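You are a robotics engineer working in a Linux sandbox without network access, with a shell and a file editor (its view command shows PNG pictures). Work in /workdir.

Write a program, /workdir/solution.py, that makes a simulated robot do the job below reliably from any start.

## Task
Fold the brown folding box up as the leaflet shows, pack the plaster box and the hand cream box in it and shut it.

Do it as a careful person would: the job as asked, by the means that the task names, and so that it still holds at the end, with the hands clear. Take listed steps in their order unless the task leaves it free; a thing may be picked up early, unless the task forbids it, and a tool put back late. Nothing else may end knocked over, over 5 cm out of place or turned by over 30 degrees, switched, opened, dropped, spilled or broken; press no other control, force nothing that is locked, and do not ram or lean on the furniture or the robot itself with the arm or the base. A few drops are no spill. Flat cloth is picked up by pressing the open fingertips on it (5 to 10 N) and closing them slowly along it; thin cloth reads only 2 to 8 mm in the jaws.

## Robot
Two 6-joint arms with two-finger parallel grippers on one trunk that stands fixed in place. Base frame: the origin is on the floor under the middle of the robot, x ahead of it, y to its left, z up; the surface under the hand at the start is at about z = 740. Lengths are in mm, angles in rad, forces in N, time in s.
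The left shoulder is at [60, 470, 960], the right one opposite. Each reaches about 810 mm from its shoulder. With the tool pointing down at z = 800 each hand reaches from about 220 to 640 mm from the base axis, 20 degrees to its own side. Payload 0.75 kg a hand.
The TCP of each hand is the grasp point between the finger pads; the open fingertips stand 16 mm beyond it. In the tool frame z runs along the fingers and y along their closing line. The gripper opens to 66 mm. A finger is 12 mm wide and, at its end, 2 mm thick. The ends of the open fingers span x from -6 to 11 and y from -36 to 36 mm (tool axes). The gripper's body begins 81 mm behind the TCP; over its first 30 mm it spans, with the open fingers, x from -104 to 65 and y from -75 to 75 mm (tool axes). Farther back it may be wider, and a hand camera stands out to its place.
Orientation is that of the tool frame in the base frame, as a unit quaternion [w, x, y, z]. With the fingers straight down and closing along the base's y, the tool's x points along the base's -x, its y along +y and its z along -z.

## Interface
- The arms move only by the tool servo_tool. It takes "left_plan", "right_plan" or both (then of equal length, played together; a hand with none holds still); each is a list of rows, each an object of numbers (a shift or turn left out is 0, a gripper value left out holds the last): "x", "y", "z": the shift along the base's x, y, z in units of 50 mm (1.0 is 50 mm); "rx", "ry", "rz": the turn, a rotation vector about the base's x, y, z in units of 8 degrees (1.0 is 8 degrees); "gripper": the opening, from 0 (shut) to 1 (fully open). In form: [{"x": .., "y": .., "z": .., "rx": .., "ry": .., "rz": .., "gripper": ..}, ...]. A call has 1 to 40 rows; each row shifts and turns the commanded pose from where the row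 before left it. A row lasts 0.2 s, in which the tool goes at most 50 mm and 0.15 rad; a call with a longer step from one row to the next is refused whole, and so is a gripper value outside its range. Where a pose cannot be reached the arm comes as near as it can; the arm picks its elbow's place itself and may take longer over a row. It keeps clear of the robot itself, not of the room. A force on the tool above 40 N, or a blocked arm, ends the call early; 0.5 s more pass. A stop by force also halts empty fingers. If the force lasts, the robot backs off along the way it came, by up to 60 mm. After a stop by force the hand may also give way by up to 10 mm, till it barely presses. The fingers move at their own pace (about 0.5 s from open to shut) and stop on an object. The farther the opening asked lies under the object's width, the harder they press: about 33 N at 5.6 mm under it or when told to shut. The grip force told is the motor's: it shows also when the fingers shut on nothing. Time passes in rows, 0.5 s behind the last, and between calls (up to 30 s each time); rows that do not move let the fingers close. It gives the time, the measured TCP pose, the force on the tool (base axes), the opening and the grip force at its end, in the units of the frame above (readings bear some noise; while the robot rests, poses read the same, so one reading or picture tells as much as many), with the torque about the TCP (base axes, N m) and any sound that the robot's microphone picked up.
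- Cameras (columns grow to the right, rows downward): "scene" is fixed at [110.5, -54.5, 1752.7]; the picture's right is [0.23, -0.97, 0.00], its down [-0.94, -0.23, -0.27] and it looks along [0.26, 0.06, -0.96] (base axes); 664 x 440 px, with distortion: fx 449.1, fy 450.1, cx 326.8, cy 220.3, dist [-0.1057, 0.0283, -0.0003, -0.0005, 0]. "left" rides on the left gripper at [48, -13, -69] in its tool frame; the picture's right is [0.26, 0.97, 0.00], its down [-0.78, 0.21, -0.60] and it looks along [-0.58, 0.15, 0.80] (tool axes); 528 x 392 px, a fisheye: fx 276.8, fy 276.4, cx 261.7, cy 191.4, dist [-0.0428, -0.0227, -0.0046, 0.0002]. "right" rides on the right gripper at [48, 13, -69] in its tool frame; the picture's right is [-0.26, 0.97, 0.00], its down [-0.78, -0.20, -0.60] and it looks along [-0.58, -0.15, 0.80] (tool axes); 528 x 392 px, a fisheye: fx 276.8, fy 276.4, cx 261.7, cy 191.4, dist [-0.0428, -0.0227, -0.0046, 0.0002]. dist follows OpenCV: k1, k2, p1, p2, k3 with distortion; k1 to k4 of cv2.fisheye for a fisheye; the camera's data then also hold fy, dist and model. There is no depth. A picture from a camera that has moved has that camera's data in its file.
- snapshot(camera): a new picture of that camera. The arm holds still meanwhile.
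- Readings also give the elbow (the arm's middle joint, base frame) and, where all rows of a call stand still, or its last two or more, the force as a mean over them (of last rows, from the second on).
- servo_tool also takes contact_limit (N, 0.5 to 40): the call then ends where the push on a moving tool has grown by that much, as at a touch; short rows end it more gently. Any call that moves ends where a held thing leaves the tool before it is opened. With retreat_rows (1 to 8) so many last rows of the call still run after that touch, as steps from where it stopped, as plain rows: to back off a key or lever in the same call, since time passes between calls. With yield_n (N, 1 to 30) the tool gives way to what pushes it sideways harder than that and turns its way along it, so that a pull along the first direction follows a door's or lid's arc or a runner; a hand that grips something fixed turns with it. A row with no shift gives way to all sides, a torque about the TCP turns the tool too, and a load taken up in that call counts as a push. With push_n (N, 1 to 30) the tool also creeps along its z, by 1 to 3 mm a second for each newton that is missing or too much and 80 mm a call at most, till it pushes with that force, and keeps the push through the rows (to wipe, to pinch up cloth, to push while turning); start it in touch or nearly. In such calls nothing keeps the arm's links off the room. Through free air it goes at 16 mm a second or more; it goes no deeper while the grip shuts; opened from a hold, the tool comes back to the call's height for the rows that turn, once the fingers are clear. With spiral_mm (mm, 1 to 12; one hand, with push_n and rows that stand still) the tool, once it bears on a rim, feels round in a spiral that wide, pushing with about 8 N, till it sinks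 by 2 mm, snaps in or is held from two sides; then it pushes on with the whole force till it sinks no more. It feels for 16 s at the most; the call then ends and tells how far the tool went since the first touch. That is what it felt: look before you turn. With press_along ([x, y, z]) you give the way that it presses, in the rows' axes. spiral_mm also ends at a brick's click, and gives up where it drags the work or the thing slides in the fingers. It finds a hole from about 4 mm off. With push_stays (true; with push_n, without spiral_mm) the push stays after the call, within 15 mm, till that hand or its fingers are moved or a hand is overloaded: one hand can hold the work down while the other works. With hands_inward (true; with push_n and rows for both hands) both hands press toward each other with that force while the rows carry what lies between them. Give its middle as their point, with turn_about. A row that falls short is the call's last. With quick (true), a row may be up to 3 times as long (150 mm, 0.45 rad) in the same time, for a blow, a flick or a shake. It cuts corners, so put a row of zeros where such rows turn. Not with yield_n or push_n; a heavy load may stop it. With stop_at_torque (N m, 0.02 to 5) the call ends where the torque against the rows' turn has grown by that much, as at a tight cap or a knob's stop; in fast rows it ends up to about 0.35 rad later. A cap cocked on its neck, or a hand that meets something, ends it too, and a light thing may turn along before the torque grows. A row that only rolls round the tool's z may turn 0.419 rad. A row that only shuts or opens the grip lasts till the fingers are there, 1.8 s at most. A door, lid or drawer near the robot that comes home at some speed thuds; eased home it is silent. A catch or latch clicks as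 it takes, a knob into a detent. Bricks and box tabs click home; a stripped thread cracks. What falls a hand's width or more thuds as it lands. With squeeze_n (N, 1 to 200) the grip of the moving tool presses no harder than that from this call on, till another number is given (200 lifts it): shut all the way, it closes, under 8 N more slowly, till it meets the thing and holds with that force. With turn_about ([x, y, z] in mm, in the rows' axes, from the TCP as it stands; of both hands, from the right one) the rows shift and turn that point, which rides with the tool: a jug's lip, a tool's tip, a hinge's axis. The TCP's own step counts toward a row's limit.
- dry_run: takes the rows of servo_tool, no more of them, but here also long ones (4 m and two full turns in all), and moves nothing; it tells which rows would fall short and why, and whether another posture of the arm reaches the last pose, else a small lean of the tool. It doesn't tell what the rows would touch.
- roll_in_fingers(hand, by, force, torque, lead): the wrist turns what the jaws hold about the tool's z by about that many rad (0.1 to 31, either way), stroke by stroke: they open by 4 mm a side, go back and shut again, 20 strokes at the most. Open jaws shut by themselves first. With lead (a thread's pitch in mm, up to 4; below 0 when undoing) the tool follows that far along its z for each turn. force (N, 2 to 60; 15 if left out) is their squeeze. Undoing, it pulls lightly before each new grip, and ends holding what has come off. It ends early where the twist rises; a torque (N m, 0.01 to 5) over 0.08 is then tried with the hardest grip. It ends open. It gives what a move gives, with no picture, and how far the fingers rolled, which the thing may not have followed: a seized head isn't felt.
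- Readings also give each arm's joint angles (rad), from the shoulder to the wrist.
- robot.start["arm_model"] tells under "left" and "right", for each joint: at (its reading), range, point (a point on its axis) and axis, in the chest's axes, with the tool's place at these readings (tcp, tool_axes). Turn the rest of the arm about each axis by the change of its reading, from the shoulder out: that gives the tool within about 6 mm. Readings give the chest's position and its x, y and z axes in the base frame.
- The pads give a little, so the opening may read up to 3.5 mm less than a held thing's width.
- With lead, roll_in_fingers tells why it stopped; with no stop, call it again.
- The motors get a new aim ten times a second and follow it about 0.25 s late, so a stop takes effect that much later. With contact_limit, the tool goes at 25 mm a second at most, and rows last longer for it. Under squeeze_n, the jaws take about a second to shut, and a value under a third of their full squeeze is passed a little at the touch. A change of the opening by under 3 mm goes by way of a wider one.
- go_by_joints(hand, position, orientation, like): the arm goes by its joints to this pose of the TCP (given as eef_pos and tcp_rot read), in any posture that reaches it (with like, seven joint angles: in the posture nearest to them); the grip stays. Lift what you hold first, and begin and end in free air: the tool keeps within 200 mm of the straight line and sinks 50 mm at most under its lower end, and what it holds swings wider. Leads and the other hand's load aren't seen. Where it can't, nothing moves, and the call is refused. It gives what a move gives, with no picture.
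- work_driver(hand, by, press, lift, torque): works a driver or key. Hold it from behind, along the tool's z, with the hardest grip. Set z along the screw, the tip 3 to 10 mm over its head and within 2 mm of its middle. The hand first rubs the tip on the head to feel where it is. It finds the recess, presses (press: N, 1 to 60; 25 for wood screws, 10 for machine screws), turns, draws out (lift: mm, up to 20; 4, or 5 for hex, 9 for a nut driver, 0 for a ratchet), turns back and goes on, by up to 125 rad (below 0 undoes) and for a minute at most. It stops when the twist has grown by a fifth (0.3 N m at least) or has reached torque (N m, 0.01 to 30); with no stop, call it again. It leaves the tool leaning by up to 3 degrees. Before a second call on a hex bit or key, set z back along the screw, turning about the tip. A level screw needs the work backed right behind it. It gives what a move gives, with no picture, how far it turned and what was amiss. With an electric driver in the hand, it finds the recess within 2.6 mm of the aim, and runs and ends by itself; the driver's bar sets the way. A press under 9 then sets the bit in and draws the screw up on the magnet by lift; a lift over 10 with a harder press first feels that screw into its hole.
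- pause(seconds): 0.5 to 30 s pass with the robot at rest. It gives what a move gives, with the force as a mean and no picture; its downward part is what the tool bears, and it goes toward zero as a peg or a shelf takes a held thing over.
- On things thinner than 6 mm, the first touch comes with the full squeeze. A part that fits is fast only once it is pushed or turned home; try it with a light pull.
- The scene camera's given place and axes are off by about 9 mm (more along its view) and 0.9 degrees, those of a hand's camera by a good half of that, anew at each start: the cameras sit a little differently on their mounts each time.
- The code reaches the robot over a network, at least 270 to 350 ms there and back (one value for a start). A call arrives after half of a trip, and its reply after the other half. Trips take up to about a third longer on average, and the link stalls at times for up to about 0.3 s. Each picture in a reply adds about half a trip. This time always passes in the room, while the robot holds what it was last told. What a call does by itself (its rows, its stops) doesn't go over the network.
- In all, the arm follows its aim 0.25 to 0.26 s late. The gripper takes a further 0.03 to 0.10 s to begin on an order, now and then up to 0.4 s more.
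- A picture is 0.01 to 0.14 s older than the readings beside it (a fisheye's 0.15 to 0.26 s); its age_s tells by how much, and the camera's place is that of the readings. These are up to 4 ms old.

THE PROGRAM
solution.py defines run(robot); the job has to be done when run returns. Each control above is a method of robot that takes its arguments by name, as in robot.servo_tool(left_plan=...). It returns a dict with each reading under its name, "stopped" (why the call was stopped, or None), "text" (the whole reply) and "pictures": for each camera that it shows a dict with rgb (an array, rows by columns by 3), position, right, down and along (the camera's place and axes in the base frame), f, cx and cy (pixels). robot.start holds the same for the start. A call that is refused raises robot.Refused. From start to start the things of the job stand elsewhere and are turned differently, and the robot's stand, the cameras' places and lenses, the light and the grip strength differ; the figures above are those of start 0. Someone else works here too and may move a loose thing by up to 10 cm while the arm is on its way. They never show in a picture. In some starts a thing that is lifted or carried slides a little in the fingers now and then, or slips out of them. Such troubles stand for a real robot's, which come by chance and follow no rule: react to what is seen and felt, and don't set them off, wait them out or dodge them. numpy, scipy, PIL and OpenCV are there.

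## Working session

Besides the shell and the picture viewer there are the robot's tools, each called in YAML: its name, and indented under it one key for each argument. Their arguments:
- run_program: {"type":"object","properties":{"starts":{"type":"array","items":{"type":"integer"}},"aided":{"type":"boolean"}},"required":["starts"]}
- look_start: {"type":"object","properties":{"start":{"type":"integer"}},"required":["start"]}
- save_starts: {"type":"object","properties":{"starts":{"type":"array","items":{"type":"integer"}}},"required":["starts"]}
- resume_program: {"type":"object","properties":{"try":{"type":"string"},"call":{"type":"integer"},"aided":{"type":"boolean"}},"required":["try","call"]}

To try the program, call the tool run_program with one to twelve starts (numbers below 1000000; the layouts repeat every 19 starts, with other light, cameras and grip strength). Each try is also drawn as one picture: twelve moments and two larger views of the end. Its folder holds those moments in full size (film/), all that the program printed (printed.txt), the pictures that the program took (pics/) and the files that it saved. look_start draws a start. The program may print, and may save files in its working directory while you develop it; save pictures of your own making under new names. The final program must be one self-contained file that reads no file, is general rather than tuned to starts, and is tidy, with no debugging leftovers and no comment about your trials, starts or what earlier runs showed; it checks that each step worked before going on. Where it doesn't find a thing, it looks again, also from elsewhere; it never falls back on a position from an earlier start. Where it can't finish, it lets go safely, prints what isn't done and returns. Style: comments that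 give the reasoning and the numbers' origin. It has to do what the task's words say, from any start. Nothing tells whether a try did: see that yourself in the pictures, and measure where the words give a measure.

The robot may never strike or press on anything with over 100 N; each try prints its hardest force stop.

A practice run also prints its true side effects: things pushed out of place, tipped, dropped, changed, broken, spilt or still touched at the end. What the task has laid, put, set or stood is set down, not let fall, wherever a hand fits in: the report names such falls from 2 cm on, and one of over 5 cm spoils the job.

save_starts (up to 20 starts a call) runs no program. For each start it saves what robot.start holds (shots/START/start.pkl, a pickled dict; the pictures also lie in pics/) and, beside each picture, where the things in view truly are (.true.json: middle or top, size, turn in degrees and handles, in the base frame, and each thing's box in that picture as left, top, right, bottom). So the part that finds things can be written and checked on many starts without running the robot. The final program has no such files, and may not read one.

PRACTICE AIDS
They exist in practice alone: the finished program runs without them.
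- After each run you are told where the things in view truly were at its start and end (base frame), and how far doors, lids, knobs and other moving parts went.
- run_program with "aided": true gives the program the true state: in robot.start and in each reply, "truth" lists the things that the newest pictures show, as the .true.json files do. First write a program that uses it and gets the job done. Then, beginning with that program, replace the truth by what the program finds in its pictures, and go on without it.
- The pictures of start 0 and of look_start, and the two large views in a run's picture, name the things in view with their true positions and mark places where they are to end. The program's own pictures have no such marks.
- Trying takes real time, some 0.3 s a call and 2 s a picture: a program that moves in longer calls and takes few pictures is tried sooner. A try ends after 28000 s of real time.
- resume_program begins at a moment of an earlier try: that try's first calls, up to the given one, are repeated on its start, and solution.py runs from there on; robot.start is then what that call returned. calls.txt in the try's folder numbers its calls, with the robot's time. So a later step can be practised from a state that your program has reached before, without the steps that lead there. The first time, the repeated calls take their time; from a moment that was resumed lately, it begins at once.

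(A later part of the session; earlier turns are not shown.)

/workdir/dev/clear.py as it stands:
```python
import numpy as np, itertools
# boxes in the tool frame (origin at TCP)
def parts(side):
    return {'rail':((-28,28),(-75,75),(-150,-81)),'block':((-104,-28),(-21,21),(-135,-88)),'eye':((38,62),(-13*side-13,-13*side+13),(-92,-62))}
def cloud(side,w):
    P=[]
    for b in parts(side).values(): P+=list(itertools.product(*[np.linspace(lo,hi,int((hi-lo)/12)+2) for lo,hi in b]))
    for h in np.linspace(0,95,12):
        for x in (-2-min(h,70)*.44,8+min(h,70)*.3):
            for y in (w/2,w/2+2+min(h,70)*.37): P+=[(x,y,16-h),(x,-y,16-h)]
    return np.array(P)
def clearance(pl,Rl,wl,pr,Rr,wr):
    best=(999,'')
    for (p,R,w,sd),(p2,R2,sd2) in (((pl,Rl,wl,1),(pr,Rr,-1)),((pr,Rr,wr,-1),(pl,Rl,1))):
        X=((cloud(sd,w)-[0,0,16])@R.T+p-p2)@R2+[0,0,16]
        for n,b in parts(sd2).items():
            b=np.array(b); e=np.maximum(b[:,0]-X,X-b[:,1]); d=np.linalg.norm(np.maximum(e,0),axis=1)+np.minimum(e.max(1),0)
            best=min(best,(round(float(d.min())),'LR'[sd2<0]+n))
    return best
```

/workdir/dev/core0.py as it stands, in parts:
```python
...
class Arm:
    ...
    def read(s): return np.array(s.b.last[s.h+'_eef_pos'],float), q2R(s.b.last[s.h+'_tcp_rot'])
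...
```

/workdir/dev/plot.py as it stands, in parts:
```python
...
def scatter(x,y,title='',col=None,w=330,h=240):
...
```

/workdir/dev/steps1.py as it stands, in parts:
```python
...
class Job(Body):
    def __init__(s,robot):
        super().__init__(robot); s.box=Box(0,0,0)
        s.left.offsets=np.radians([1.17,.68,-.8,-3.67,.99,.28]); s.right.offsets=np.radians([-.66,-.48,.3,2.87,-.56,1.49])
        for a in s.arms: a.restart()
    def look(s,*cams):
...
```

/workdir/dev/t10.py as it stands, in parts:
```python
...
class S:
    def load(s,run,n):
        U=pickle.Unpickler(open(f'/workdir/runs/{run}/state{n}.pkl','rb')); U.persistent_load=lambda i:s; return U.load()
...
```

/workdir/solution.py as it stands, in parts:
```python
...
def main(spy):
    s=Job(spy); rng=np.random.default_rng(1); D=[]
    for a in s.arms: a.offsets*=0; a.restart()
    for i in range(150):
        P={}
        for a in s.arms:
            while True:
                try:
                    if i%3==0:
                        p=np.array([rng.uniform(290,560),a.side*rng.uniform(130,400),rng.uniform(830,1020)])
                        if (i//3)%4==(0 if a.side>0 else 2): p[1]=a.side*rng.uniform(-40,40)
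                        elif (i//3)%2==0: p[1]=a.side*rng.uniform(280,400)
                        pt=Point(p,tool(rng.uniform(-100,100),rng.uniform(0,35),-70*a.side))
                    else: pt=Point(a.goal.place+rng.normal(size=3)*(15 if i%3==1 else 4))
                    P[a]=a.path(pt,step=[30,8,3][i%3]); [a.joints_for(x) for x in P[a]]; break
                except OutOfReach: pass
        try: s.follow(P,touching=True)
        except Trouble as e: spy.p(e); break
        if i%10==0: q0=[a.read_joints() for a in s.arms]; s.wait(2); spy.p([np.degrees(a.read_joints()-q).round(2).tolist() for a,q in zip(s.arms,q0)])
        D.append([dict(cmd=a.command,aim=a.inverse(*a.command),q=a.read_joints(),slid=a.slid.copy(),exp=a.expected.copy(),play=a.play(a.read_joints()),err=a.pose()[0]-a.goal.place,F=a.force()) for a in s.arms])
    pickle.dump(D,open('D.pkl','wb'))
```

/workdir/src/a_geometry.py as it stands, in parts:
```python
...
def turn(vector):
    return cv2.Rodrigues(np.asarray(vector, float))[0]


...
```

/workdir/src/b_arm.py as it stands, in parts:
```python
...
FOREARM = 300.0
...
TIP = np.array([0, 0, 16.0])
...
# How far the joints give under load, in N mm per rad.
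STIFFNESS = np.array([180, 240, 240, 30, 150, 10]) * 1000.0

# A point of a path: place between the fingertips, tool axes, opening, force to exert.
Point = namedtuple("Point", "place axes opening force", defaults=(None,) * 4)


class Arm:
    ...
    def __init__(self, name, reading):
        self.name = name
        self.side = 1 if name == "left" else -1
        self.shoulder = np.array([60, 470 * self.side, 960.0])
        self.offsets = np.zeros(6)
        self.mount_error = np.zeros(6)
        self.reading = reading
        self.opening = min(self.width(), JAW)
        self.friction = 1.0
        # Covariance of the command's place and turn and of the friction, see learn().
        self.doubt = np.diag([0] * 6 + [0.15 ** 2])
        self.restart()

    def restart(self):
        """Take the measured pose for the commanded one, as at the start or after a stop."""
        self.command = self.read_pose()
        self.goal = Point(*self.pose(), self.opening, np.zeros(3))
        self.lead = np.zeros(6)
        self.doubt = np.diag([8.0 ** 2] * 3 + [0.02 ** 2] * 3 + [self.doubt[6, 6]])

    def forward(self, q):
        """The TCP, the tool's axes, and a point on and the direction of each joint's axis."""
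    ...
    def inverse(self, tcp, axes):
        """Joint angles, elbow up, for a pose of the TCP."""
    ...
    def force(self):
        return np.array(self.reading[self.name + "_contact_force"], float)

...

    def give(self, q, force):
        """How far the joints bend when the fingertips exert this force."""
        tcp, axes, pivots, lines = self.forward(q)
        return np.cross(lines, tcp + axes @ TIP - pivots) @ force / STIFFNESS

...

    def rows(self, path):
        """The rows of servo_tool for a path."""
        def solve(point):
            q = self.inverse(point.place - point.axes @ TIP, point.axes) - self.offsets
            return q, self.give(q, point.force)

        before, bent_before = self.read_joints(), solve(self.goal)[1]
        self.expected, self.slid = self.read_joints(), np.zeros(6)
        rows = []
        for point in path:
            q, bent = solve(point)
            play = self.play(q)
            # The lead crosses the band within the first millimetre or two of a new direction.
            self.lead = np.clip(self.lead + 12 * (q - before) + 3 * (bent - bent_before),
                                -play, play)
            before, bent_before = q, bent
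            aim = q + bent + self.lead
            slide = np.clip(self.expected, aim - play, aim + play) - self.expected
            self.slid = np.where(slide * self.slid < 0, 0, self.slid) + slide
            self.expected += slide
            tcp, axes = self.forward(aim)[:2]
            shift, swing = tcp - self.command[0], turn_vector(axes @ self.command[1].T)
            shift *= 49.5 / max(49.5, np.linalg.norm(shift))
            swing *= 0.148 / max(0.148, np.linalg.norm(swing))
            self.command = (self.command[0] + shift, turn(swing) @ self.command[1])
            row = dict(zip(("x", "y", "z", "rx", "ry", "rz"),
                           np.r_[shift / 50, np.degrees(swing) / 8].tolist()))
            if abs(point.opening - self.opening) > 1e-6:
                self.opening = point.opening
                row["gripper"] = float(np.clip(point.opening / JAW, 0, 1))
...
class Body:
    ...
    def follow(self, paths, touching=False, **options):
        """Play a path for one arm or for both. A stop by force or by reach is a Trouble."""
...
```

run_program:
  starts: [9,3,14]
  aided: true

```text
start 9: the program ran to its end; ended at 501 s after 169 calls; force stops 0; side effects: none; picture: runs/047_start9/film.png
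truly, at the start (base frame, mm): brown folding box middle [422.0, 66.0, 741.0], turned 4.0 degrees; plaster box middle [495.0, -320.0, 751.0], turned -171.0 degrees; brown folding box inside top [422.0, 68.0, 743.0], turned 4.0 degrees; hand cream box middle [576.0, -211.0, 753.0], turned 147.0 degrees; brown folding box inner wall middle [432.0, -96.0, 741.0], turned to -0.0 degrees (shut 90.0, open 0.0); brown folding box left side middle [309.0, 59.0, 741.0], turned to -0.0 degrees (shut 90.0, open 0.0); brown folding box left back ear middle [302.0, 161.0, 741.0], turned to 0.0 degrees (shut 90.0, open 0.0); brown folding box wall top middle [430.0, -67.0, 741.0], turned to -0.0 degrees (shut 90.0, open 0.0); brown folding box back wall middle [415.0, 169.0, 741.0], turned to -0.0 degrees (shut 90.0, open 0.0); brown folding box left front ear middle [316.0, -44.0, 741.0], turned to -0.0 degrees (shut 90.0, open 0.0); brown folding box front wall middle [428.0, -37.0, 741.0], turned to -0.0 degrees (shut 90.0, open 0.0); brown folding box left lid wing middle [307.0, 263.0, 741.0], turned to 0.0 degrees (shut 90.0, open 0.0); yellow-taped parcel middle [388.0, -435.0, 761.0], turned -93.0 degrees; brown folding box lid middle [409.0, 267.0, 741.0], turned to 0.0 degrees (shut 90.0, open 0.0); brown folding box right side middle [535.0, 73.0, 741.0], turned to -0.0 degrees (shut 90.0, open 0.0); brown folding box right back ear middle [528.0, 175.0, 741.0], turned to 0.0 degrees (shut 90.0, open 0.0)
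truly, at the end (base frame, mm): brown folding box middle [422.0, 66.0, 741.0], turned 4.0 degrees; plaster box middle [495.0, -320.0, 751.0], turned -171.0 degrees; brown folding box inside top [422.0, 68.0, 743.0], turned 4.0 degrees; hand cream box middle [576.0, -211.0, 753.0], turned 147.0 degrees; yellow-taped parcel middle [388.0, -435.0, 761.0], turned -93.0 degrees; brown folding box left back ear middle [302.0, 161.0, 741.0], turned to 0.0 degrees (shut 90.0, open 0.0); orange-taped parcel middle [388.0, -528.0, 766.0], turned -87.0 degrees; brown folding box left side middle [309.0, 59.0, 741.0], turned to -0.0 degrees (shut 90.0, open 0.0); brown folding box back wall middle [415.0, 169.0, 741.0], turned to -0.0 degrees (shut 90.0, open 0.0); brown folding box inner wall middle [432.0, -96.0, 741.0], turned to -0.0 degrees (shut 90.0, open 0.0); brown folding box left lid wing middle [307.0, 263.0, 741.0], turned to 0.0 degrees (shut 90.0, open 0.0); brown folding box left front ear middle [316.0, -44.0, 741.0], turned to -0.0 degrees (shut 90.0, open 0.0); brown folding box wall top middle [430.0, -67.0, 741.0], turned to -0.0 degrees (shut 90.0, open 0.0); brown folding box lid middle [409.0, 267.0, 741.0], turned to 0.0 degrees (shut 90.0, open 0.0); brown folding box front wall middle [428.0, -37.0, 741.0], turned to -0.0 degrees (shut 90.0, open 0.0); brown folding box right back ear middle [528.0, 175.0, 741.0], turned to 0.0 degrees (shut 90.0, open 0.0)
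truly, parts that move: brown folding box inner wall turns from 90 (shut) to 0 (open) degrees: -0 at the start, -0 to -0 on the way, -0 at the end; brown folding box left side turns from 90 (shut) to 0 (open) degrees: -0 at the start, -0 to -0 on the way, -0 at the end; brown folding box left back ear turns from 90 (shut) to 0 (open) degrees: 0 at the start, 0 to 0 on the way, 0 at the end; brown folding box wall top turns from 90 (shut) to 0 (open) degrees: -0 at the start, -0 to -0 on the way, -0 at the end; brown folding box back wall turns from 90 (shut) to 0 (open) degrees: -0 at the start, -0 to -0 on the way, -0 at the end; brown folding box left front ear turns from 90 (shut) to 0 (open) degrees: -0 at the start, -0 to -0 on the way, -0 at the end; brown folding box front wall turns from 90 (shut) to 0 (open) degrees: -0 at the start, -0 to -0 on the way, -0 at the end; brown folding box left lid wing turns from 90 (shut) to 0 (open) degrees: 0 at the start, 0 to 0 on the way, 0 at the end

start 3: the program ran to its end; ended at 498 s after 169 calls; force stops 0; side effects: none; picture: runs/047_start3/film.png
truly, at the start (base frame, mm): brown folding box middle [420.0, 142.0, 741.0], turned -2.0 degrees; plaster box middle [514.0, -264.0, 751.0], turned -161.0 degrees; brown folding box inside top [420.0, 143.0, 743.0], turned -2.0 degrees; hand cream box middle [370.0, -257.0, 753.0], turned 52.0 degrees; brown folding box left front ear middle [304.0, 42.0, 741.0], turned to -0.0 degrees (shut 90.0, open 0.0); brown folding box front wall middle [417.0, 38.0, 741.0], turned to -0.0 degrees (shut 90.0, open 0.0); brown folding box wall top middle [416.0, 9.0, 741.0], turned to -0.0 degrees (shut 90.0, open 0.0); brown folding box left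 side middle [307.0, 145.0, 741.0], turned to -0.0 degrees (shut 90.0, open 0.0); brown folding box inner wall middle [416.0, -21.0, 741.0], turned to -0.0 degrees (shut 90.0, open 0.0); yellow-taped parcel middle [338.0, -385.0, 761.0], turned -93.0 degrees; brown folding box right front ear middle [530.0, 36.0, 741.0], turned to -0.0 degrees (shut 90.0, open 0.0); brown folding box left back ear middle [310.0, 247.0, 741.0], turned to 0.0 degrees (shut 90.0, open 0.0); brown folding box right side middle [533.0, 138.0, 741.0], turned to -0.0 degrees (shut 90.0, open 0.0); brown folding box back wall middle [423.0, 245.0, 741.0], turned to -0.0 degrees (shut 90.0, open 0.0); orange-taped parcel middle [338.0, -478.0, 766.0], turned -87.0 degrees; brown folding box right back ear middle [536.0, 241.0, 741.0], turned to 0.0 degrees (shut 90.0, open 0.0)
truly, at the end (base frame, mm): brown folding box middle [420.0, 142.0, 741.0], turned -2.0 degrees; plaster box middle [514.0, -264.0, 751.0], turned -161.0 degrees; brown folding box inside top [420.0, 143.0, 743.0], turned -2.0 degrees; hand cream box middle [370.0, -257.0, 753.0], turned 52.0 degrees; yellow-taped parcel middle [338.0, -385.0, 761.0], turned -93.0 degrees; orange-taped parcel middle [338.0, -478.0, 766.0], turned -87.0 degrees; brown folding box left side middle [307.0, 145.0, 741.0], turned to -0.0 degrees (shut 90.0, open 0.0); brown folding box left front ear middle [304.0, 42.0, 741.0], turned to -0.0 degrees (shut 90.0, open 0.0); purple-taped parcel middle [338.0, -571.0, 763.0], turned -91.0 degrees; brown folding box left back ear middle [310.0, 247.0, 741.0], turned to 0.0 degrees (shut 90.0, open 0.0); brown folding box front wall middle [417.0, 38.0, 741.0], turned to -0.0 degrees (shut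 90.0, open 0.0); brown folding box back wall middle [423.0, 245.0, 741.0], turned to -0.0 degrees (shut 90.0, open 0.0); brown folding box wall top middle [416.0, 9.0, 741.0], turned to -0.0 degrees (shut 90.0, open 0.0); brown folding box inner wall middle [416.0, -21.0, 741.0], turned to -0.0 degrees (shut 90.0, open 0.0); brown folding box left lid wing middle [324.0, 349.0, 741.0], turned to 0.0 degrees (shut 90.0, open 0.0); route basket middle [515.0, -570.0, 787.0], turned -90.0 degrees
truly, parts that move: brown folding box left front ear turns from 90 (shut) to 0 (open) degrees: -0 at the start, -0 to -0 on the way, -0 at the end; brown folding box front wall turns from 90 (shut) to 0 (open) degrees: -0 at the start, -0 to -0 on the way, -0 at the end; brown folding box wall top turns from 90 (shut) to 0 (open) degrees: -0 at the start, -0 to -0 on the way, -0 at the end; brown folding box left side turns from 90 (shut) to 0 (open) degrees: -0 at the start, -0 to -0 on the way, -0 at the end; brown folding box inner wall turns from 90 (shut) to 0 (open) degrees: -0 at the start, -0 to -0 on the way, -0 at the end; brown folding box right front ear turns from 90 (shut) to 0 (open) degrees: -0 at the start, -0 to -0 on the way, -0 at the end; brown folding box left back ear turns from 90 (shut) to 0 (open) degrees: 0 at the start, 0 to 0 on the way, 0 at the end; brown folding box right side turns from 90 (shut) to 0 (open) degrees: -0 at the start, -0 to -0 on the way, -0 at the end

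start 14: the program ran to its end; ended at 508 s after 169 calls; force stops 0; side effects: none; picture: runs/047_start14/film.png
truly, at the start (base frame, mm): brown folding box middle [420.0, 69.0, 741.0], turned -14.0 degrees; plaster box middle [548.0, -192.0, 751.0], turned 93.0 degrees; brown folding box inside top [421.0, 70.0, 743.0], turned -14.0 degrees; hand cream box middle [367.0, -225.0, 753.0], turned -145.0 degrees; brown folding box inner wall middle [381.0, -89.0, 741.0], turned to -0.0 degrees (shut 90.0, open 0.0); yellow-taped parcel middle [388.0, -335.0, 761.0], turned -93.0 degrees; brown folding box left side middle [310.0, 96.0, 741.0], turned to -0.0 degrees (shut 90.0, open 0.0); brown folding box left back ear middle [336.0, 196.0, 741.0], turned to 0.0 degrees (shut 90.0, open 0.0); brown folding box wall top middle [388.0, -61.0, 741.0], turned to -0.0 degrees (shut 90.0, open 0.0); brown folding box back wall middle [445.0, 169.0, 741.0], turned to -0.0 degrees (shut 90.0, open 0.0); brown folding box front wall middle [395.0, -32.0, 741.0], turned to -0.0 degrees (shut 90.0, open 0.0); brown folding box left front ear middle [286.0, -3.0, 741.0], turned to -0.0 degrees (shut 90.0, open 0.0); brown folding box right front ear middle [505.0, -58.0, 741.0], turned to -0.0 degrees (shut 90.0, open 0.0); brown folding box left lid wing middle [371.0, 292.0, 741.0], turned to 0.0 degrees (shut 90.0, open 0.0); orange-taped parcel middle [388.0, -428.0, 766.0], turned -87.0 degrees; brown folding box lid middle [469.0, 264.0, 741.0], turned to 0.0 degrees (shut 90.0, open 0.0)
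truly, at the end (base frame, mm): brown folding box middle [420.0, 69.0, 741.0], turned -14.0 degrees; plaster box middle [548.0, -192.0, 751.0], turned 93.0 degrees; brown folding box inside top [421.0, 70.0, 743.0], turned -14.0 degrees; hand cream box middle [367.0, -225.0, 753.0], turned -145.0 degrees; yellow-taped parcel middle [388.0, -335.0, 761.0], turned -93.0 degrees; orange-taped parcel middle [388.0, -428.0, 766.0], turned -87.0 degrees; purple-taped parcel middle [388.0, -521.0, 763.0], turned -91.0 degrees; brown folding box left side middle [310.0, 96.0, 741.0], turned to -0.0 degrees (shut 90.0, open 0.0); brown folding box left back ear middle [336.0, 196.0, 741.0], turned to 0.0 degrees (shut 90.0, open 0.0); brown folding box inner wall middle [381.0, -89.0, 741.0], turned to -0.0 degrees (shut 90.0, open 0.0); brown folding box left front ear middle [286.0, -3.0, 741.0], turned to -0.0 degrees (shut 90.0, open 0.0); brown folding box wall top middle [388.0, -61.0, 741.0], turned to -0.0 degrees (shut 90.0, open 0.0); brown folding box back wall middle [445.0, 169.0, 741.0], turned to -0.0 degrees (shut 90.0, open 0.0); brown folding box left lid wing middle [371.0, 292.0, 741.0], turned to 0.0 degrees (shut 90.0, open 0.0); brown folding box front wall middle [395.0, -32.0, 741.0], turned to -0.0 degrees (shut 90.0, open 0.0); red-taped parcel middle [388.0, -614.0, 765.0], turned -88.0 degrees
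truly, parts that move: brown folding box inner wall turns from 90 (shut) to 0 (open) degrees: -0 at the start, -0 to -0 on the way, -0 at the end; brown folding box left side turns from 90 (shut) to 0 (open) degrees: -0 at the start, -0 to -0 on the way, -0 at the end; brown folding box left back ear turns from 90 (shut) to 0 (open) degrees: 0 at the start, 0 to 0 on the way, 0 at the end; brown folding box wall top turns from 90 (shut) to 0 (open) degrees: -0 at the start, -0 to -0 on the way, -0 at the end; brown folding box back wall turns from 90 (shut) to 0 (open) degrees: -0 at the start, -0 to -0 on the way, -0 at the end; brown folding box front wall turns from 90 (shut) to 0 (open) degrees: -0 at the start, -0 to -0 on the way, -0 at the end; brown folding box left front ear turns from 90 (shut) to 0 (open) degrees: -0 at the start, -0 to -0 on the way, -0 at the end; brown folding box right front ear turns from 90 (shut) to 0 (open) degrees: -0 at the start, -0 to -0 on the way, -0 at the end
```

```bash
cd /workdir && ls runs | tail -4; tail -8 runs/047_start9/log.txt; cat dev/plot.py | head -30
```

```text
046_start9
047_start14
047_start3
047_start9
81 [[-0.11, 0.02, 0.1, 0.15, -0.02, -0.21], [-0.02, 0.16, -0.24, -0.04, -0.04, 0.02]]
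92 [[0.06, 0.01, -0.13, -0.11, -0.05, 0.16], [0.03, -0.06, 0.05, 0.02, 0.02, -0.1]]
103 [[-0.0, -0.09, 0.13, 0.07, -0.04, 0.29], [0.0, 0.07, -0.12, -0.03, 0.05, 0.04]]
114 [[0.09, -0.04, -0.05, -0.29, 0.15, 0.23], [-0.05, -0.04, -0.18, 0.01, 0.14, -0.06]]
126 [[-0.07, 0.1, 0.01, 0.13, 0.1, -0.15], [-0.02, -0.06, 0.02, -0.03, 0.05, 0.02]]
138 [[0.11, 0.09, -0.22, -0.1, 0.01, 0.15], [0.04, -0.06, 0.01, -0.15, 0.06, 0.1]]
149 [[0.03, 0.09, -0.27, -0.03, 0.18, 0.07], [0.03, 0.06, -0.13, -0.19, 0.05, 0.16]]
160 [[-0.03, 0.0, -0.14, 0.01, -0.1, 0.08], [-0.03, -0.09, 0.14, 0.01, -0.05, -0.03]]
import numpy as np,cv2
def scatter(x,y,title='',col=None,w=330,h=240):
    im=np.full((h,w,3),255,np.uint8); x=np.array(x);y=np.array(y)
    x0,x1,y0,y1=x.min(),x.max()+1e-9,y.min(),y.max()+1e-9
    f=lambda a,b:(int(10+(a-x0)/(x1-x0)*(w-20)),int(h-10-(b-y0)/(y1-y0)*(h-35)))
    cv2.line(im,f(x0,0),f(x1,0),(200,200,200));cv2.line(im,f(0,y0),f(0,y1),(200,200,200))
    for i,(a,b) in enumerate(zip(x,y)): cv2.circle(im,f(a,b),2,(0,0,255) if col is None else [(0,0,255),(255,0,0),(0,160,0),(0,0,0)][int(col[i])%4],-1)
    cv2.putText(im,f'{title} x{x0:.2f}..{x1:.2f} y{y0:.2f}..{y1:.2f}',(2,12),0,0.4,(0,0,0)); im[-1]=0;im[:,-1]=0
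    return im
```

```bash
cd /workdir/dev && cat > t11.py <<'E'
import pickle,sys; from steps3 import *; from plot import scatter
rows=[]
for run in ('047_start9','047_start3'):
  D=pickle.load(open(f'/workdir/runs/{run}/D.pkl','rb'))
  for k in (0,1):
    d=[x[k] for x in D]; g=lambda n:np.array([x[n] for x in d]); r=np.degrees(g('q')-g('aim')); sl=np.degrees(g('slid'))
    print(run,k,'err mean',g('err').mean(0),'sd',g('err').std(0))
    rows.append(np.hstack([scatter(np.arange(len(d)) if j in(0,) else np.degrees(g('q'))[:,j],r[:,j],f'j{j}',np.where(abs(sl[:,j])<.5,2,sl[:,j]>0),260,200) for j in range(6)]))
cv2.imwrite('/workdir/tmp/a.png',np.vstack(rows))
E
python3 t11.py
```

```text
047_start9 0 err mean [-4.1  1.2 -2.5] sd [1.6 1.3 4.5]
047_start9 1 err mean [-0.9 -0.2 -5.2] sd [2.2 1.5 5.1]
047_start3 0 err mean [-4.4  1.6 -0.4] sd [1.9 1.5 4.3]
047_start3 1 err mean [-1.  -1.3 -4.9] sd [2.4 1.7 5.2]
```

View /workdir/tmp/a.png

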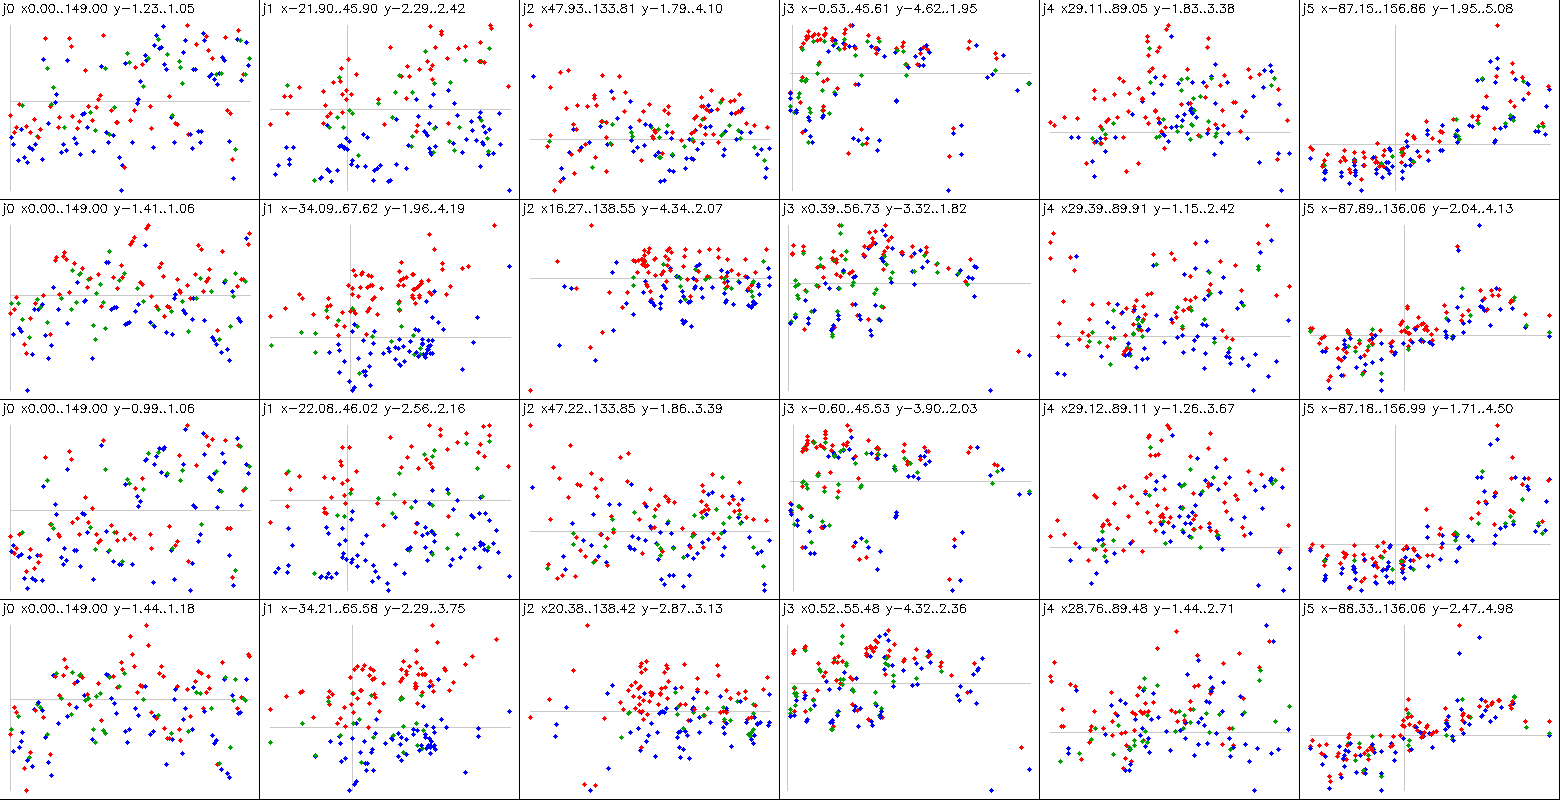

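```bash
cd /workdir/dev && cat > t11.py <<'E'
import pickle,sys; from steps3 import *; from plot import scatter
np.set_printoptions(precision=2)
rows=[]
for run in ('047_start9','047_start3','047_start14'):
  D=pickle.load(open(f'/workdir/runs/{run}/D.pkl','rb'))
  for k in (0,1):
    a=Arm.__new__(Arm); a.side=1-2*k; a.shoulder=np.array([60,470*a.side,960.])
    d=[x[k] for x in D]; g=lambda n:np.array([x[n] for x in d]); sl=np.degrees(g('slid')); m=(abs(sl)>.7)&(g('q')[:,2:3]>.6)
    def feats(q):
        tcp,R,P,Ln=a.forward(q); G=np.array([0,0,-1.])
        return [np.cross(Ln,P[3]-P)@G*[1,1,1,0,0,0]/300,np.cross(Ln,R[:,2])@G,np.cross(Ln,R[:,0])@G]
    F=np.array([feats(x['q']) for x in d])
    def res(p,grav):
        out=[]
        for x,f in zip(d,F):
            aim=a.inverse(x['cmd'][0]+p[:3],x['cmd'][1]@turn(np.radians(p[3:6])))
            out.append(np.degrees(x['q']-aim)+np.sign(x['slid'])*np.degrees(x['play'])*p[6:12]-grav*(f*p[12:30].reshape(3,6)).sum(0))
        return np.array(out)
    for grav in (0,1):
        p=least_squares(lambda p:np.r_[res(p,grav)[m],p[12:]*.05],np.r_[np.zeros(6),np.ones(6),np.zeros(18)]).x; r=res(p,grav)
        print(run,k,grav,'off',p[:6],'play',p[6:12],'rms',np.sqrt((r*r*m).sum(0)/m.sum(0)))
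        if grav: print('    ',*p[12:].reshape(3,6))
        if run=='047_start9': rows.append(np.hstack([scatter(np.arange(len(d))[m[:,j]],r[m[:,j],j],f'j{j}',sl[m[:,j],j]>0,260,200) for j in range(6)]))
cv2.imwrite('/workdir/tmp/a.png',np.vstack(rows))
E
python3 t11.py
```

```text
047_start9 0 0 off [-0.67 -0.92  6.31  1.06 -0.76 -0.02] play [1.01 0.76 1.97 1.45 1.68 0.94] rms [0.16 0.78 0.6  0.29 0.5  0.28]
047_start9 0 1 off [-2.52 -0.23  9.51  1.14 -0.69  0.23] play [1.2  0.93 1.66 0.98 1.28 0.94] rms [0.15 0.3  0.37 0.21 0.28 0.25]
     [ 0.    0.93  0.19  0.   -0.    0.  ] [-0.    0.05  0.24  0.6   0.19  0.  ] [-0.    0.12 -0.14  0.07  0.16 -0.64]
047_start9 1 0 off [ 2.7   1.62  3.52 -0.57 -0.78  0.19] play [1.16 1.04 1.98 1.35 1.6  1.02] rms [0.16 0.81 0.65 0.26 0.49 0.26]
047_start9 1 1 off [ 1.02  1.14  6.65 -0.67 -0.84  0.05] play [1.35 1.   1.74 0.98 1.47 1.11] rms [0.14 0.34 0.36 0.16 0.26 0.22]
     [ 0.    0.9   0.29  0.   -0.   -0.  ] [ 0.    0.15 -0.11  0.5   0.52  0.  ] [-0.    0.13 -0.13 -0.01  0.02 -0.01]
047_start3 0 0 off [-1.   -0.77  8.38  1.14 -0.58  0.08] play [0.9  0.84 2.13 1.24 2.16 0.8 ] rms [0.21 0.79 0.62 0.27 0.49 0.28]
047_start3 0 1 off [-2.52 -0.16 11.43  1.22 -0.5   0.26] play [1.05 1.02 1.92 0.69 1.57 0.8 ] rms [0.19 0.34 0.39 0.18 0.27 0.27]
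     [-0.    0.88  0.27  0.    0.   -0.  ] [-0.    0.1   0.27  0.54  0.35 -0.  ] [-0.    0.17 -0.16  0.16  0.19 -0.39]
047_start3 1 0 off [ 2.73  0.27  4.15 -0.43 -0.96  0.16] play [0.86 1.01 2.15 1.93 1.31 1.07] rms [0.2  0.85 0.72 0.31 0.51 0.34]
047_start3 1 1 off [ 0.85 -0.31  7.79 -0.55 -1.02 -0.01] play [1.08 1.   1.91 1.63 1.28 1.14] rms [0.19 0.35 0.44 0.2  0.3  0.28]
     [ 0.    0.96  0.38 -0.   -0.   -0.  ] [ 0.    0.23 -0.54  0.52  0.12 -0.  ] [-0.    0.11 -0.16 -0.05  0.07 -0.07]
047_start14 0 0 off [-0.3  -2.19  4.86  0.95 -0.69 -0.07] play [0.95 0.88 2.43 1.71 1.73 1.09] rms [0.17 0.77 0.6  0.32 0.51 0.3 ]
047_start14 0 1 off [-2.07 -1.37  7.95  1.01 -0.66  0.15] play [1.17 0.99 2.12 1.14 1.36 1.12] rms [0.16 0.29 0.35 0.2  0.26 0.27]
     [ 0.    0.88  0.29  0.    0.   -0.  ] [-0.    0.11  0.01  0.61  0.31 -0.  ] [ 0.    0.06 -0.04  0.11  0.06 -0.58]
047_start14 1 0 off [ 2.65  1.61  3.16 -0.75 -0.72  0.2 ] play [1.27 1.07 2.39 1.4  1.41 0.95] rms [0.16 0.79 0.61 0.34 0.47 0.34]
047_start14 1 1 off [ 1.    1.23  6.68 -0.88 -0.77  0.03] play [1.42 1.03 2.14 1.01 1.36 1.  ] rms [0.13 0.3  0.29 0.19 0.25 0.27]
     [0.   0.87 0.42 0.   0.   0.  ] [-0.    0.23 -0.04  0.64  0.12  0.  ] [-0.    0.08 -0.04  0.04  0.09 -0.03]
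```

```bash
cd /workdir/dev && cat > t12.py <<'E'
import pickle,sys; from steps3 import *
np.set_printoptions(precision=2)
S=[]
for run in ('047_start9','047_start3','047_start14'):
  D=pickle.load(open(f'/workdir/runs/{run}/D.pkl','rb'))
  for k in (0,1):
    a=Arm.__new__(Arm); a.side=1-2*k; a.shoulder=np.array([60,470*a.side,960.]); d=[x[k] for x in D]; g=lambda n:np.array([x[n] for x in d])
    p0=np.array([[-2.5,0,9.5,1.1,-.6,.2],[1,1,7,-.7,-.85,0]][k]); R0=[];J=[];F=[]
    for x in d:
        f=lambda p:np.degrees(x['q']-a.inverse(x['cmd'][0]+p[:3],x['cmd'][1]@turn(np.radians(p[3:6]))))
        R0.append(f(p0)); J.append(np.array([(f(p0+.1*e)-R0[-1])/.1 for e in np.eye(6)]).T)
        tcp,R,P,Ln=a.forward(x['q']); G=np.array([0,0,-1.])
        F.append([np.cross(Ln,P[2]-P)@G*[1,1,0,0,0,0]/300,np.cross(Ln,P[3]-P)@G/300,np.cross(Ln,R[:,2])@G])
    S.append(dict(r=np.array(R0),J=np.array(J),F=np.array(F),s=np.sign(g('slid')),m=(abs(np.degrees(g('slid')))>1.0)&(g('q')[:,2:3]>.6),p0=p0))
def res(p,split=False):
    out=[]
    for i,x in enumerate(S):
        tau=x['F'][:,0]*p[0]+x['F'][:,1]+x['F'][:,2]*p[1]
        r=x['r']+x['J']@p[20+6*i:26+6*i]-tau*p[2:8]+x['s']*(p[8:14]+p[14:20]*abs(tau))
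        out.append(np.sqrt((r*r*x['m']).sum(0)/x['m'].sum(0)) if split else r[x['m']])
    return np.array(out) if split else np.r_[np.concatenate(out),p[:20]*.01]
p=least_squares(res,np.r_[0,.2,np.ones(18)*.2,np.zeros(36)],loss='soft_l1',f_scale=.3).x
print(p[:2],'sag',p[2:8],'a',p[8:14],'b',p[14:20]); print(res(p,True)); print(p[20:].reshape(6,6)+[x['p0'] for x in S])
E
python3 t12.py
```

```text
[0.64 0.26] sag [ 0.    0.68  0.41  1.89  0.66 -0.  ] a [0.17 0.5  0.21 0.07 0.27 0.22] b [ 0.    0.33  0.3   0.63 -0.8   0.  ]
[[0.14 0.34 0.4  0.2  0.28 0.26]
 [0.14 0.34 0.35 0.16 0.26 0.23]
 [0.19 0.36 0.39 0.19 0.27 0.28]
 [0.19 0.37 0.47 0.21 0.3  0.29]
 [0.14 0.32 0.36 0.19 0.26 0.27]
 [0.14 0.31 0.29 0.2  0.24 0.25]]
[[-1.79 -0.42  9.2   1.1  -0.78  0.13]
 [ 1.18  1.29  6.82 -0.67 -0.85  0.03]
 [-2.22 -0.12 11.28  1.18 -0.59  0.21]
 [ 1.22 -0.11  7.46 -0.55 -1.04  0.  ]
 [-1.44 -1.44  7.92  0.98 -0.72  0.06]
 [ 1.07  1.19  6.46 -0.87 -0.79  0.02]]
```

```bash
cd /workdir && python3 - <<'E'
p='src/b_arm.py'; s=open(p).read()
a=s.index("    def give(self"); b=s.index("    def rows(self")
s=s[:a]+'''    def weight(self, q):
        """The lever of the arm's weight about each joint, in forearm lengths."""
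        _, axes, pivots, lines = self.forward(q)
        levers = pivots[3] - pivots + 78 * axes[:, 2]
        levers[:2] += 0.64 * (pivots[2] - pivots[:2])
        return -np.cross(lines, levers)[:, 2] / FOREARM

    def give(self, q, force):
        """How far the joints bend under the arm's weight while the fingertips exert a force."""
        tcp, axes, pivots, lines = self.forward(q)
        return (np.cross(lines, tcp + axes @ TIP - pivots) @ force / STIFFNESS
                - SAG * self.weight(q))

    def play(self, q):
        """Half the friction band, which grows with the weight that a joint bears."""
        return (PLAY + PLAY_BY_WEIGHT * np.abs(self.weight(q))) * [1, self.friction, 1, 1, 1, 1]

'''+s[b:]
s=s.replace('''* 1000.0
''','''* 1000.0
# Sag and friction of the joints, fitted to their readings after moves through free air.
SAG = np.radians([0, 0.68, 0.41, 1.9, 0.66, 0])
PLAY = np.radians([0.17, 0.5, 0.21, 0.07, 0.22, 0.22])
PLAY_BY_WEIGHT = np.radians([0, 0.33, 0.3, 0.6, 0, 0])
''',1)
s=s.replace('''        self.doubt = np.diag([0] * 6 + [0.15 ** 2])
        self.restart()

    def restart(self):''','''        self.doubt = np.diag([0] * 6 + [0.15 ** 2])
        self.restart(10)

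    def restart(self, doubt=3.0):''').replace("np.diag([8.0 ** 2] * 3 + [0.02 ** 2] * 3 +","np.diag([doubt ** 2] * 3 + [(doubt / 400) ** 2] * 3 +")
open(p,'w').write(s)
p='dev/steps1.py'; s=open(p).read(); s=s.replace("for a in s.arms: a.restart()","for a in s.arms: a.restart(10)"); open(p,'w').write(s)
p='solution.py'; s=open(p).read(); s=s.replace("a.restart()","a.restart(10)").replace("s.follow(P,touching=True)","s.follow(P)").replace("range(150)","range(90)"); open(p,'w').write(s)
E
cat > dev/t13.py <<'E'
import pickle,sys,glob,numpy as np
np.set_printoptions(precision=1,suppress=True)
for f in sorted(glob.glob(f'/workdir/runs/{sys.argv[1]}*/D.pkl')):
  D=pickle.load(open(f,'rb'))
  for k in (0,1):
    e=np.array([x[k]['err'] for x in D])[6:]; print(len(e),*[(e[i::3].mean(0),e[i::3].std(0)) for i in range(3)],abs(e).max(0))
E
```

```text
(no output)
```

run_program:
  starts: [5]
  aided: true

```text
start 5: the program ran to its end; ended at 284 s after 101 calls; force stops 0; side effects: none; picture: runs/048_start5/film.png
truly, at the start (base frame, mm): brown folding box middle [391.0, 131.0, 741.0], turned 18.0 degrees; plaster box middle [535.0, -159.0, 751.0], turned 93.0 degrees; brown folding box inside top [390.0, 133.0, 743.0], turned 18.0 degrees; hand cream box middle [371.0, -178.0, 753.0], turned 66.0 degrees; brown folding box left side middle [283.0, 97.0, 741.0], turned to -0.0 degrees (shut 90.0, open 0.0); brown folding box left back ear middle [252.0, 195.0, 741.0], turned to 0.0 degrees (shut 90.0, open 0.0); brown folding box back wall middle [359.0, 230.0, 741.0], turned to -0.0 degrees (shut 90.0, open 0.0); yellow-taped parcel middle [338.0, -335.0, 761.0], turned -93.0 degrees; brown folding box left front ear middle [314.0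, -1.0, 741.0], turned to -0.0 degrees (shut 90.0, open 0.0); brown folding box front wall middle [422.0, 33.0, 741.0], turned to -0.0 degrees (shut 90.0, open 0.0); brown folding box inner wall middle [440.0, -23.0, 741.0], turned to -0.0 degrees (shut 90.0, open 0.0); brown folding box wall top middle [431.0, 5.0, 741.0], turned to -0.0 degrees (shut 90.0, open 0.0); brown folding box right side middle [499.0, 166.0, 741.0], turned to -0.0 degrees (shut 90.0, open 0.0); brown folding box right back ear middle [467.0, 264.0, 741.0], turned to 0.0 degrees (shut 90.0, open 0.0); brown folding box left lid wing middle [231.0, 295.0, 741.0], turned to 0.0 degrees (shut 90.0, open 0.0); brown folding box lid middle [330.0, 323.0, 741.0], turned to 0.0 degrees (shut 90.0, open 0.0)
truly, at the end (base frame, mm): brown folding box middle [391.0, 131.0, 741.0], turned 18.0 degrees; plaster box middle [535.0, -159.0, 751.0], turned 93.0 degrees; brown folding box inside top [390.0, 133.0, 743.0], turned 18.0 degrees; hand cream box middle [371.0, -178.0, 753.0], turned 66.0 degrees; brown folding box inner wall middle [440.0, -23.0, 741.0], turned to -0.0 degrees (shut 90.0, open 0.0); brown folding box wall top middle [431.0, 5.0, 741.0], turned to -0.0 degrees (shut 90.0, open 0.0); brown folding box front wall middle [422.0, 33.0, 741.0], turned to -0.0 degrees (shut 90.0, open 0.0); brown folding box right front ear middle [530.0, 68.0, 741.0], turned to -0.0 degrees (shut 90.0, open 0.0); yellow-taped parcel middle [338.0, -335.0, 761.0], turned -93.0 degrees; brown folding box right lid wing middle [426.0, 357.0, 741.0], turned to 0.0 degrees (shut 90.0, open 0.0); brown folding box left front ear middle [314.0, -1.0, 741.0], turned to -0.0 degrees (shut 90.0, open 0.0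); brown folding box right back ear middle [467.0, 264.0, 741.0], turned to 0.0 degrees (shut 90.0, open 0.0); brown folding box lid middle [330.0, 323.0, 741.0], turned to 0.0 degrees (shut 90.0, open 0.0); brown folding box back wall middle [359.0, 230.0, 741.0], turned to -0.0 degrees (shut 90.0, open 0.0); brown folding box lid flap middle [301.0, 412.0, 741.0], turned to 0.0 degrees (shut 90.0, open 0.0); orange-taped parcel middle [338.0, -428.0, 766.0], turned -87.0 degrees
truly, parts that move: brown folding box left side turns from 90 (shut) to 0 (open) degrees: -0 at the start, -0 to -0 on the way, -0 at the end; brown folding box left back ear turns from 90 (shut) to 0 (open) degrees: 0 at the start, 0 to 0 on the way, 0 at the end; brown folding box back wall turns from 90 (shut) to 0 (open) degrees: -0 at the start, -0 to -0 on the way, -0 at the end; brown folding box left front ear turns from 90 (shut) to 0 (open) degrees: -0 at the start, -0 to -0 on the way, -0 at the end; brown folding box front wall turns from 90 (shut) to 0 (open) degrees: -0 at the start, -0 to -0 on the way, -0 at the end; brown folding box inner wall turns from 90 (shut) to 0 (open) degrees: -0 at the start, -0 to -0 on the way, -0 at the end; brown folding box wall top turns from 90 (shut) to 0 (open) degrees: -0 at the start, -0 to -0 on the way, -0 at the end; brown folding box right side turns from 90 (shut) to 0 (open) degrees: -0 at the start, -0 to -0 on the way, -0 at the end
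```

```bash
cd /workdir && python3 dev/t13.py 048 | sed 's/array//g'
```

```text
84 (([-1.3, -0.1,  4.7]), ([1.4, 1.3, 1.8])) (([-1.4,  0.1,  3.8]), ([0.8, 0.9, 1.8])) (([-1. , -0.2,  4.3]), ([1. , 1.3, 2. ])) [3.6 2.9 9.6]
84 (([-0.8,  0.5,  6.4]), ([1.5, 1.5, 2.6])) (([-0.5,  0. ,  4.4]), ([1.1, 1. , 2.8])) (([-0.5,  0.5,  5. ]), ([1. , 1.1, 2.9])) [ 3.8  3.8 15.2]
```

```bash
cd /workdir && python3 - <<'E'
p='src/b_arm.py'; s=open(p).read()
s=s.replace("aim = q + bent + self.lead\n","aim = q + self.lead\n").replace("tcp, axes = self.forward(aim)[:2]\n            shift","tcp, axes = self.forward(aim + bent)[:2]\n            shift")
open(p,'w').write(s)
E
```

```text
(no output)
```

run_program:
  starts: [5]
  aided: true

```text
start 5: the program ran to its end; ended at 284 s after 101 calls; force stops 0; side effects: none; picture: runs/049_start5/film.png
truly, at the start (base frame, mm): brown folding box middle [391.0, 131.0, 741.0], turned 18.0 degrees; plaster box middle [535.0, -159.0, 751.0], turned 93.0 degrees; brown folding box inside top [390.0, 133.0, 743.0], turned 18.0 degrees; hand cream box middle [371.0, -178.0, 753.0], turned 66.0 degrees; brown folding box left side middle [283.0, 97.0, 741.0], turned to -0.0 degrees (shut 90.0, open 0.0); brown folding box left back ear middle [252.0, 195.0, 741.0], turned to 0.0 degrees (shut 90.0, open 0.0); brown folding box back wall middle [359.0, 230.0, 741.0], turned to -0.0 degrees (shut 90.0, open 0.0); yellow-taped parcel middle [338.0, -335.0, 761.0], turned -93.0 degrees; brown folding box left front ear middle [314.0, -1.0, 741.0], turned to -0.0 degrees (shut 90.0, open 0.0); brown folding box front wall middle [422.0, 33.0, 741.0], turned to -0.0 degrees (shut 90.0, open 0.0); brown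 folding box inner wall middle [440.0, -23.0, 741.0], turned to -0.0 degrees (shut 90.0, open 0.0); brown folding box wall top middle [431.0, 5.0, 741.0], turned to -0.0 degrees (shut 90.0, open 0.0); brown folding box right side middle [499.0, 166.0, 741.0], turned to -0.0 degrees (shut 90.0, open 0.0); brown folding box right back ear middle [467.0, 264.0, 741.0], turned to 0.0 degrees (shut 90.0, open 0.0); brown folding box left lid wing middle [231.0, 295.0, 741.0], turned to 0.0 degrees (shut 90.0, open 0.0); brown folding box lid middle [330.0, 323.0, 741.0], turned to 0.0 degrees (shut 90.0, open 0.0)
truly, at the end (base frame, mm): brown folding box middle [391.0, 131.0, 741.0], turned 18.0 degrees; plaster box middle [535.0, -159.0, 751.0], turned 93.0 degrees; brown folding box inside top [390.0, 133.0, 743.0], turned 18.0 degrees; hand cream box middle [371.0, -178.0, 753.0], turned 66.0 degrees; brown folding box inner wall middle [440.0, -23.0, 741.0], turned to -0.0 degrees (shut 90.0, open 0.0); brown folding box wall top middle [431.0, 5.0, 741.0], turned to -0.0 degrees (shut 90.0, open 0.0); brown folding box front wall middle [422.0, 33.0, 741.0], turned to -0.0 degrees (shut 90.0, open 0.0); brown folding box right front ear middle [530.0, 68.0, 741.0], turned to -0.0 degrees (shut 90.0, open 0.0); yellow-taped parcel middle [338.0, -335.0, 761.0], turned -93.0 degrees; brown folding box right lid wing middle [426.0, 357.0, 741.0], turned to 0.0 degrees (shut 90.0, open 0.0); brown folding box left front ear middle [314.0, -1.0, 741.0], turned to -0.0 degrees (shut 90.0, open 0.0); brown folding box right back ear middle [467.0, 264.0, 741.0], turned to 0.0 degrees (shut 90.0, open 0.0); brown folding box lid middle [330.0, 323.0, 741.0], turned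 to 0.0 degrees (shut 90.0, open 0.0); brown folding box back wall middle [359.0, 230.0, 741.0], turned to -0.0 degrees (shut 90.0, open 0.0); brown folding box lid flap middle [301.0, 412.0, 741.0], turned to 0.0 degrees (shut 90.0, open 0.0); orange-taped parcel middle [338.0, -428.0, 766.0], turned -87.0 degrees
truly, parts that move: brown folding box left side turns from 90 (shut) to 0 (open) degrees: -0 at the start, -0 to -0 on the way, -0 at the end; brown folding box left back ear turns from 90 (shut) to 0 (open) degrees: 0 at the start, 0 to 0 on the way, 0 at the end; brown folding box back wall turns from 90 (shut) to 0 (open) degrees: -0 at the start, -0 to -0 on the way, -0 at the end; brown folding box left front ear turns from 90 (shut) to 0 (open) degrees: -0 at the start, -0 to -0 on the way, -0 at the end; brown folding box front wall turns from 90 (shut) to 0 (open) degrees: -0 at the start, -0 to -0 on the way, -0 at the end; brown folding box inner wall turns from 90 (shut) to 0 (open) degrees: -0 at the start, -0 to -0 on the way, -0 at the end; brown folding box wall top turns from 90 (shut) to 0 (open) degrees: -0 at the start, -0 to -0 on the way, -0 at the end; brown folding box right side turns from 90 (shut) to 0 (open) degrees: -0 at the start, -0 to -0 on the way, -0 at the end
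```

```bash
cd /workdir && python3 dev/t13.py 049 | sed 's/array//g'
```

```text
84 (([-0.1, -0.2,  0.4]), ([1.2, 0.9, 1.3])) (([ 0.1, -0. ,  0. ]), ([0.8, 0.7, 0.8])) (([ 0.1, -0.3,  0.1]), ([1. , 0.8, 0.9])) [3.1 2.3 2.9]
84 (([-0.2,  0.4,  0.4]), ([1.1, 1.2, 0.9])) (([ 0.1,  0. , -0.1]), ([0.9, 0.6, 0.8])) (([-0. ,  0.1,  0.2]), ([0.9, 0.6, 0.9])) [2.1 3.6 2.3]
```

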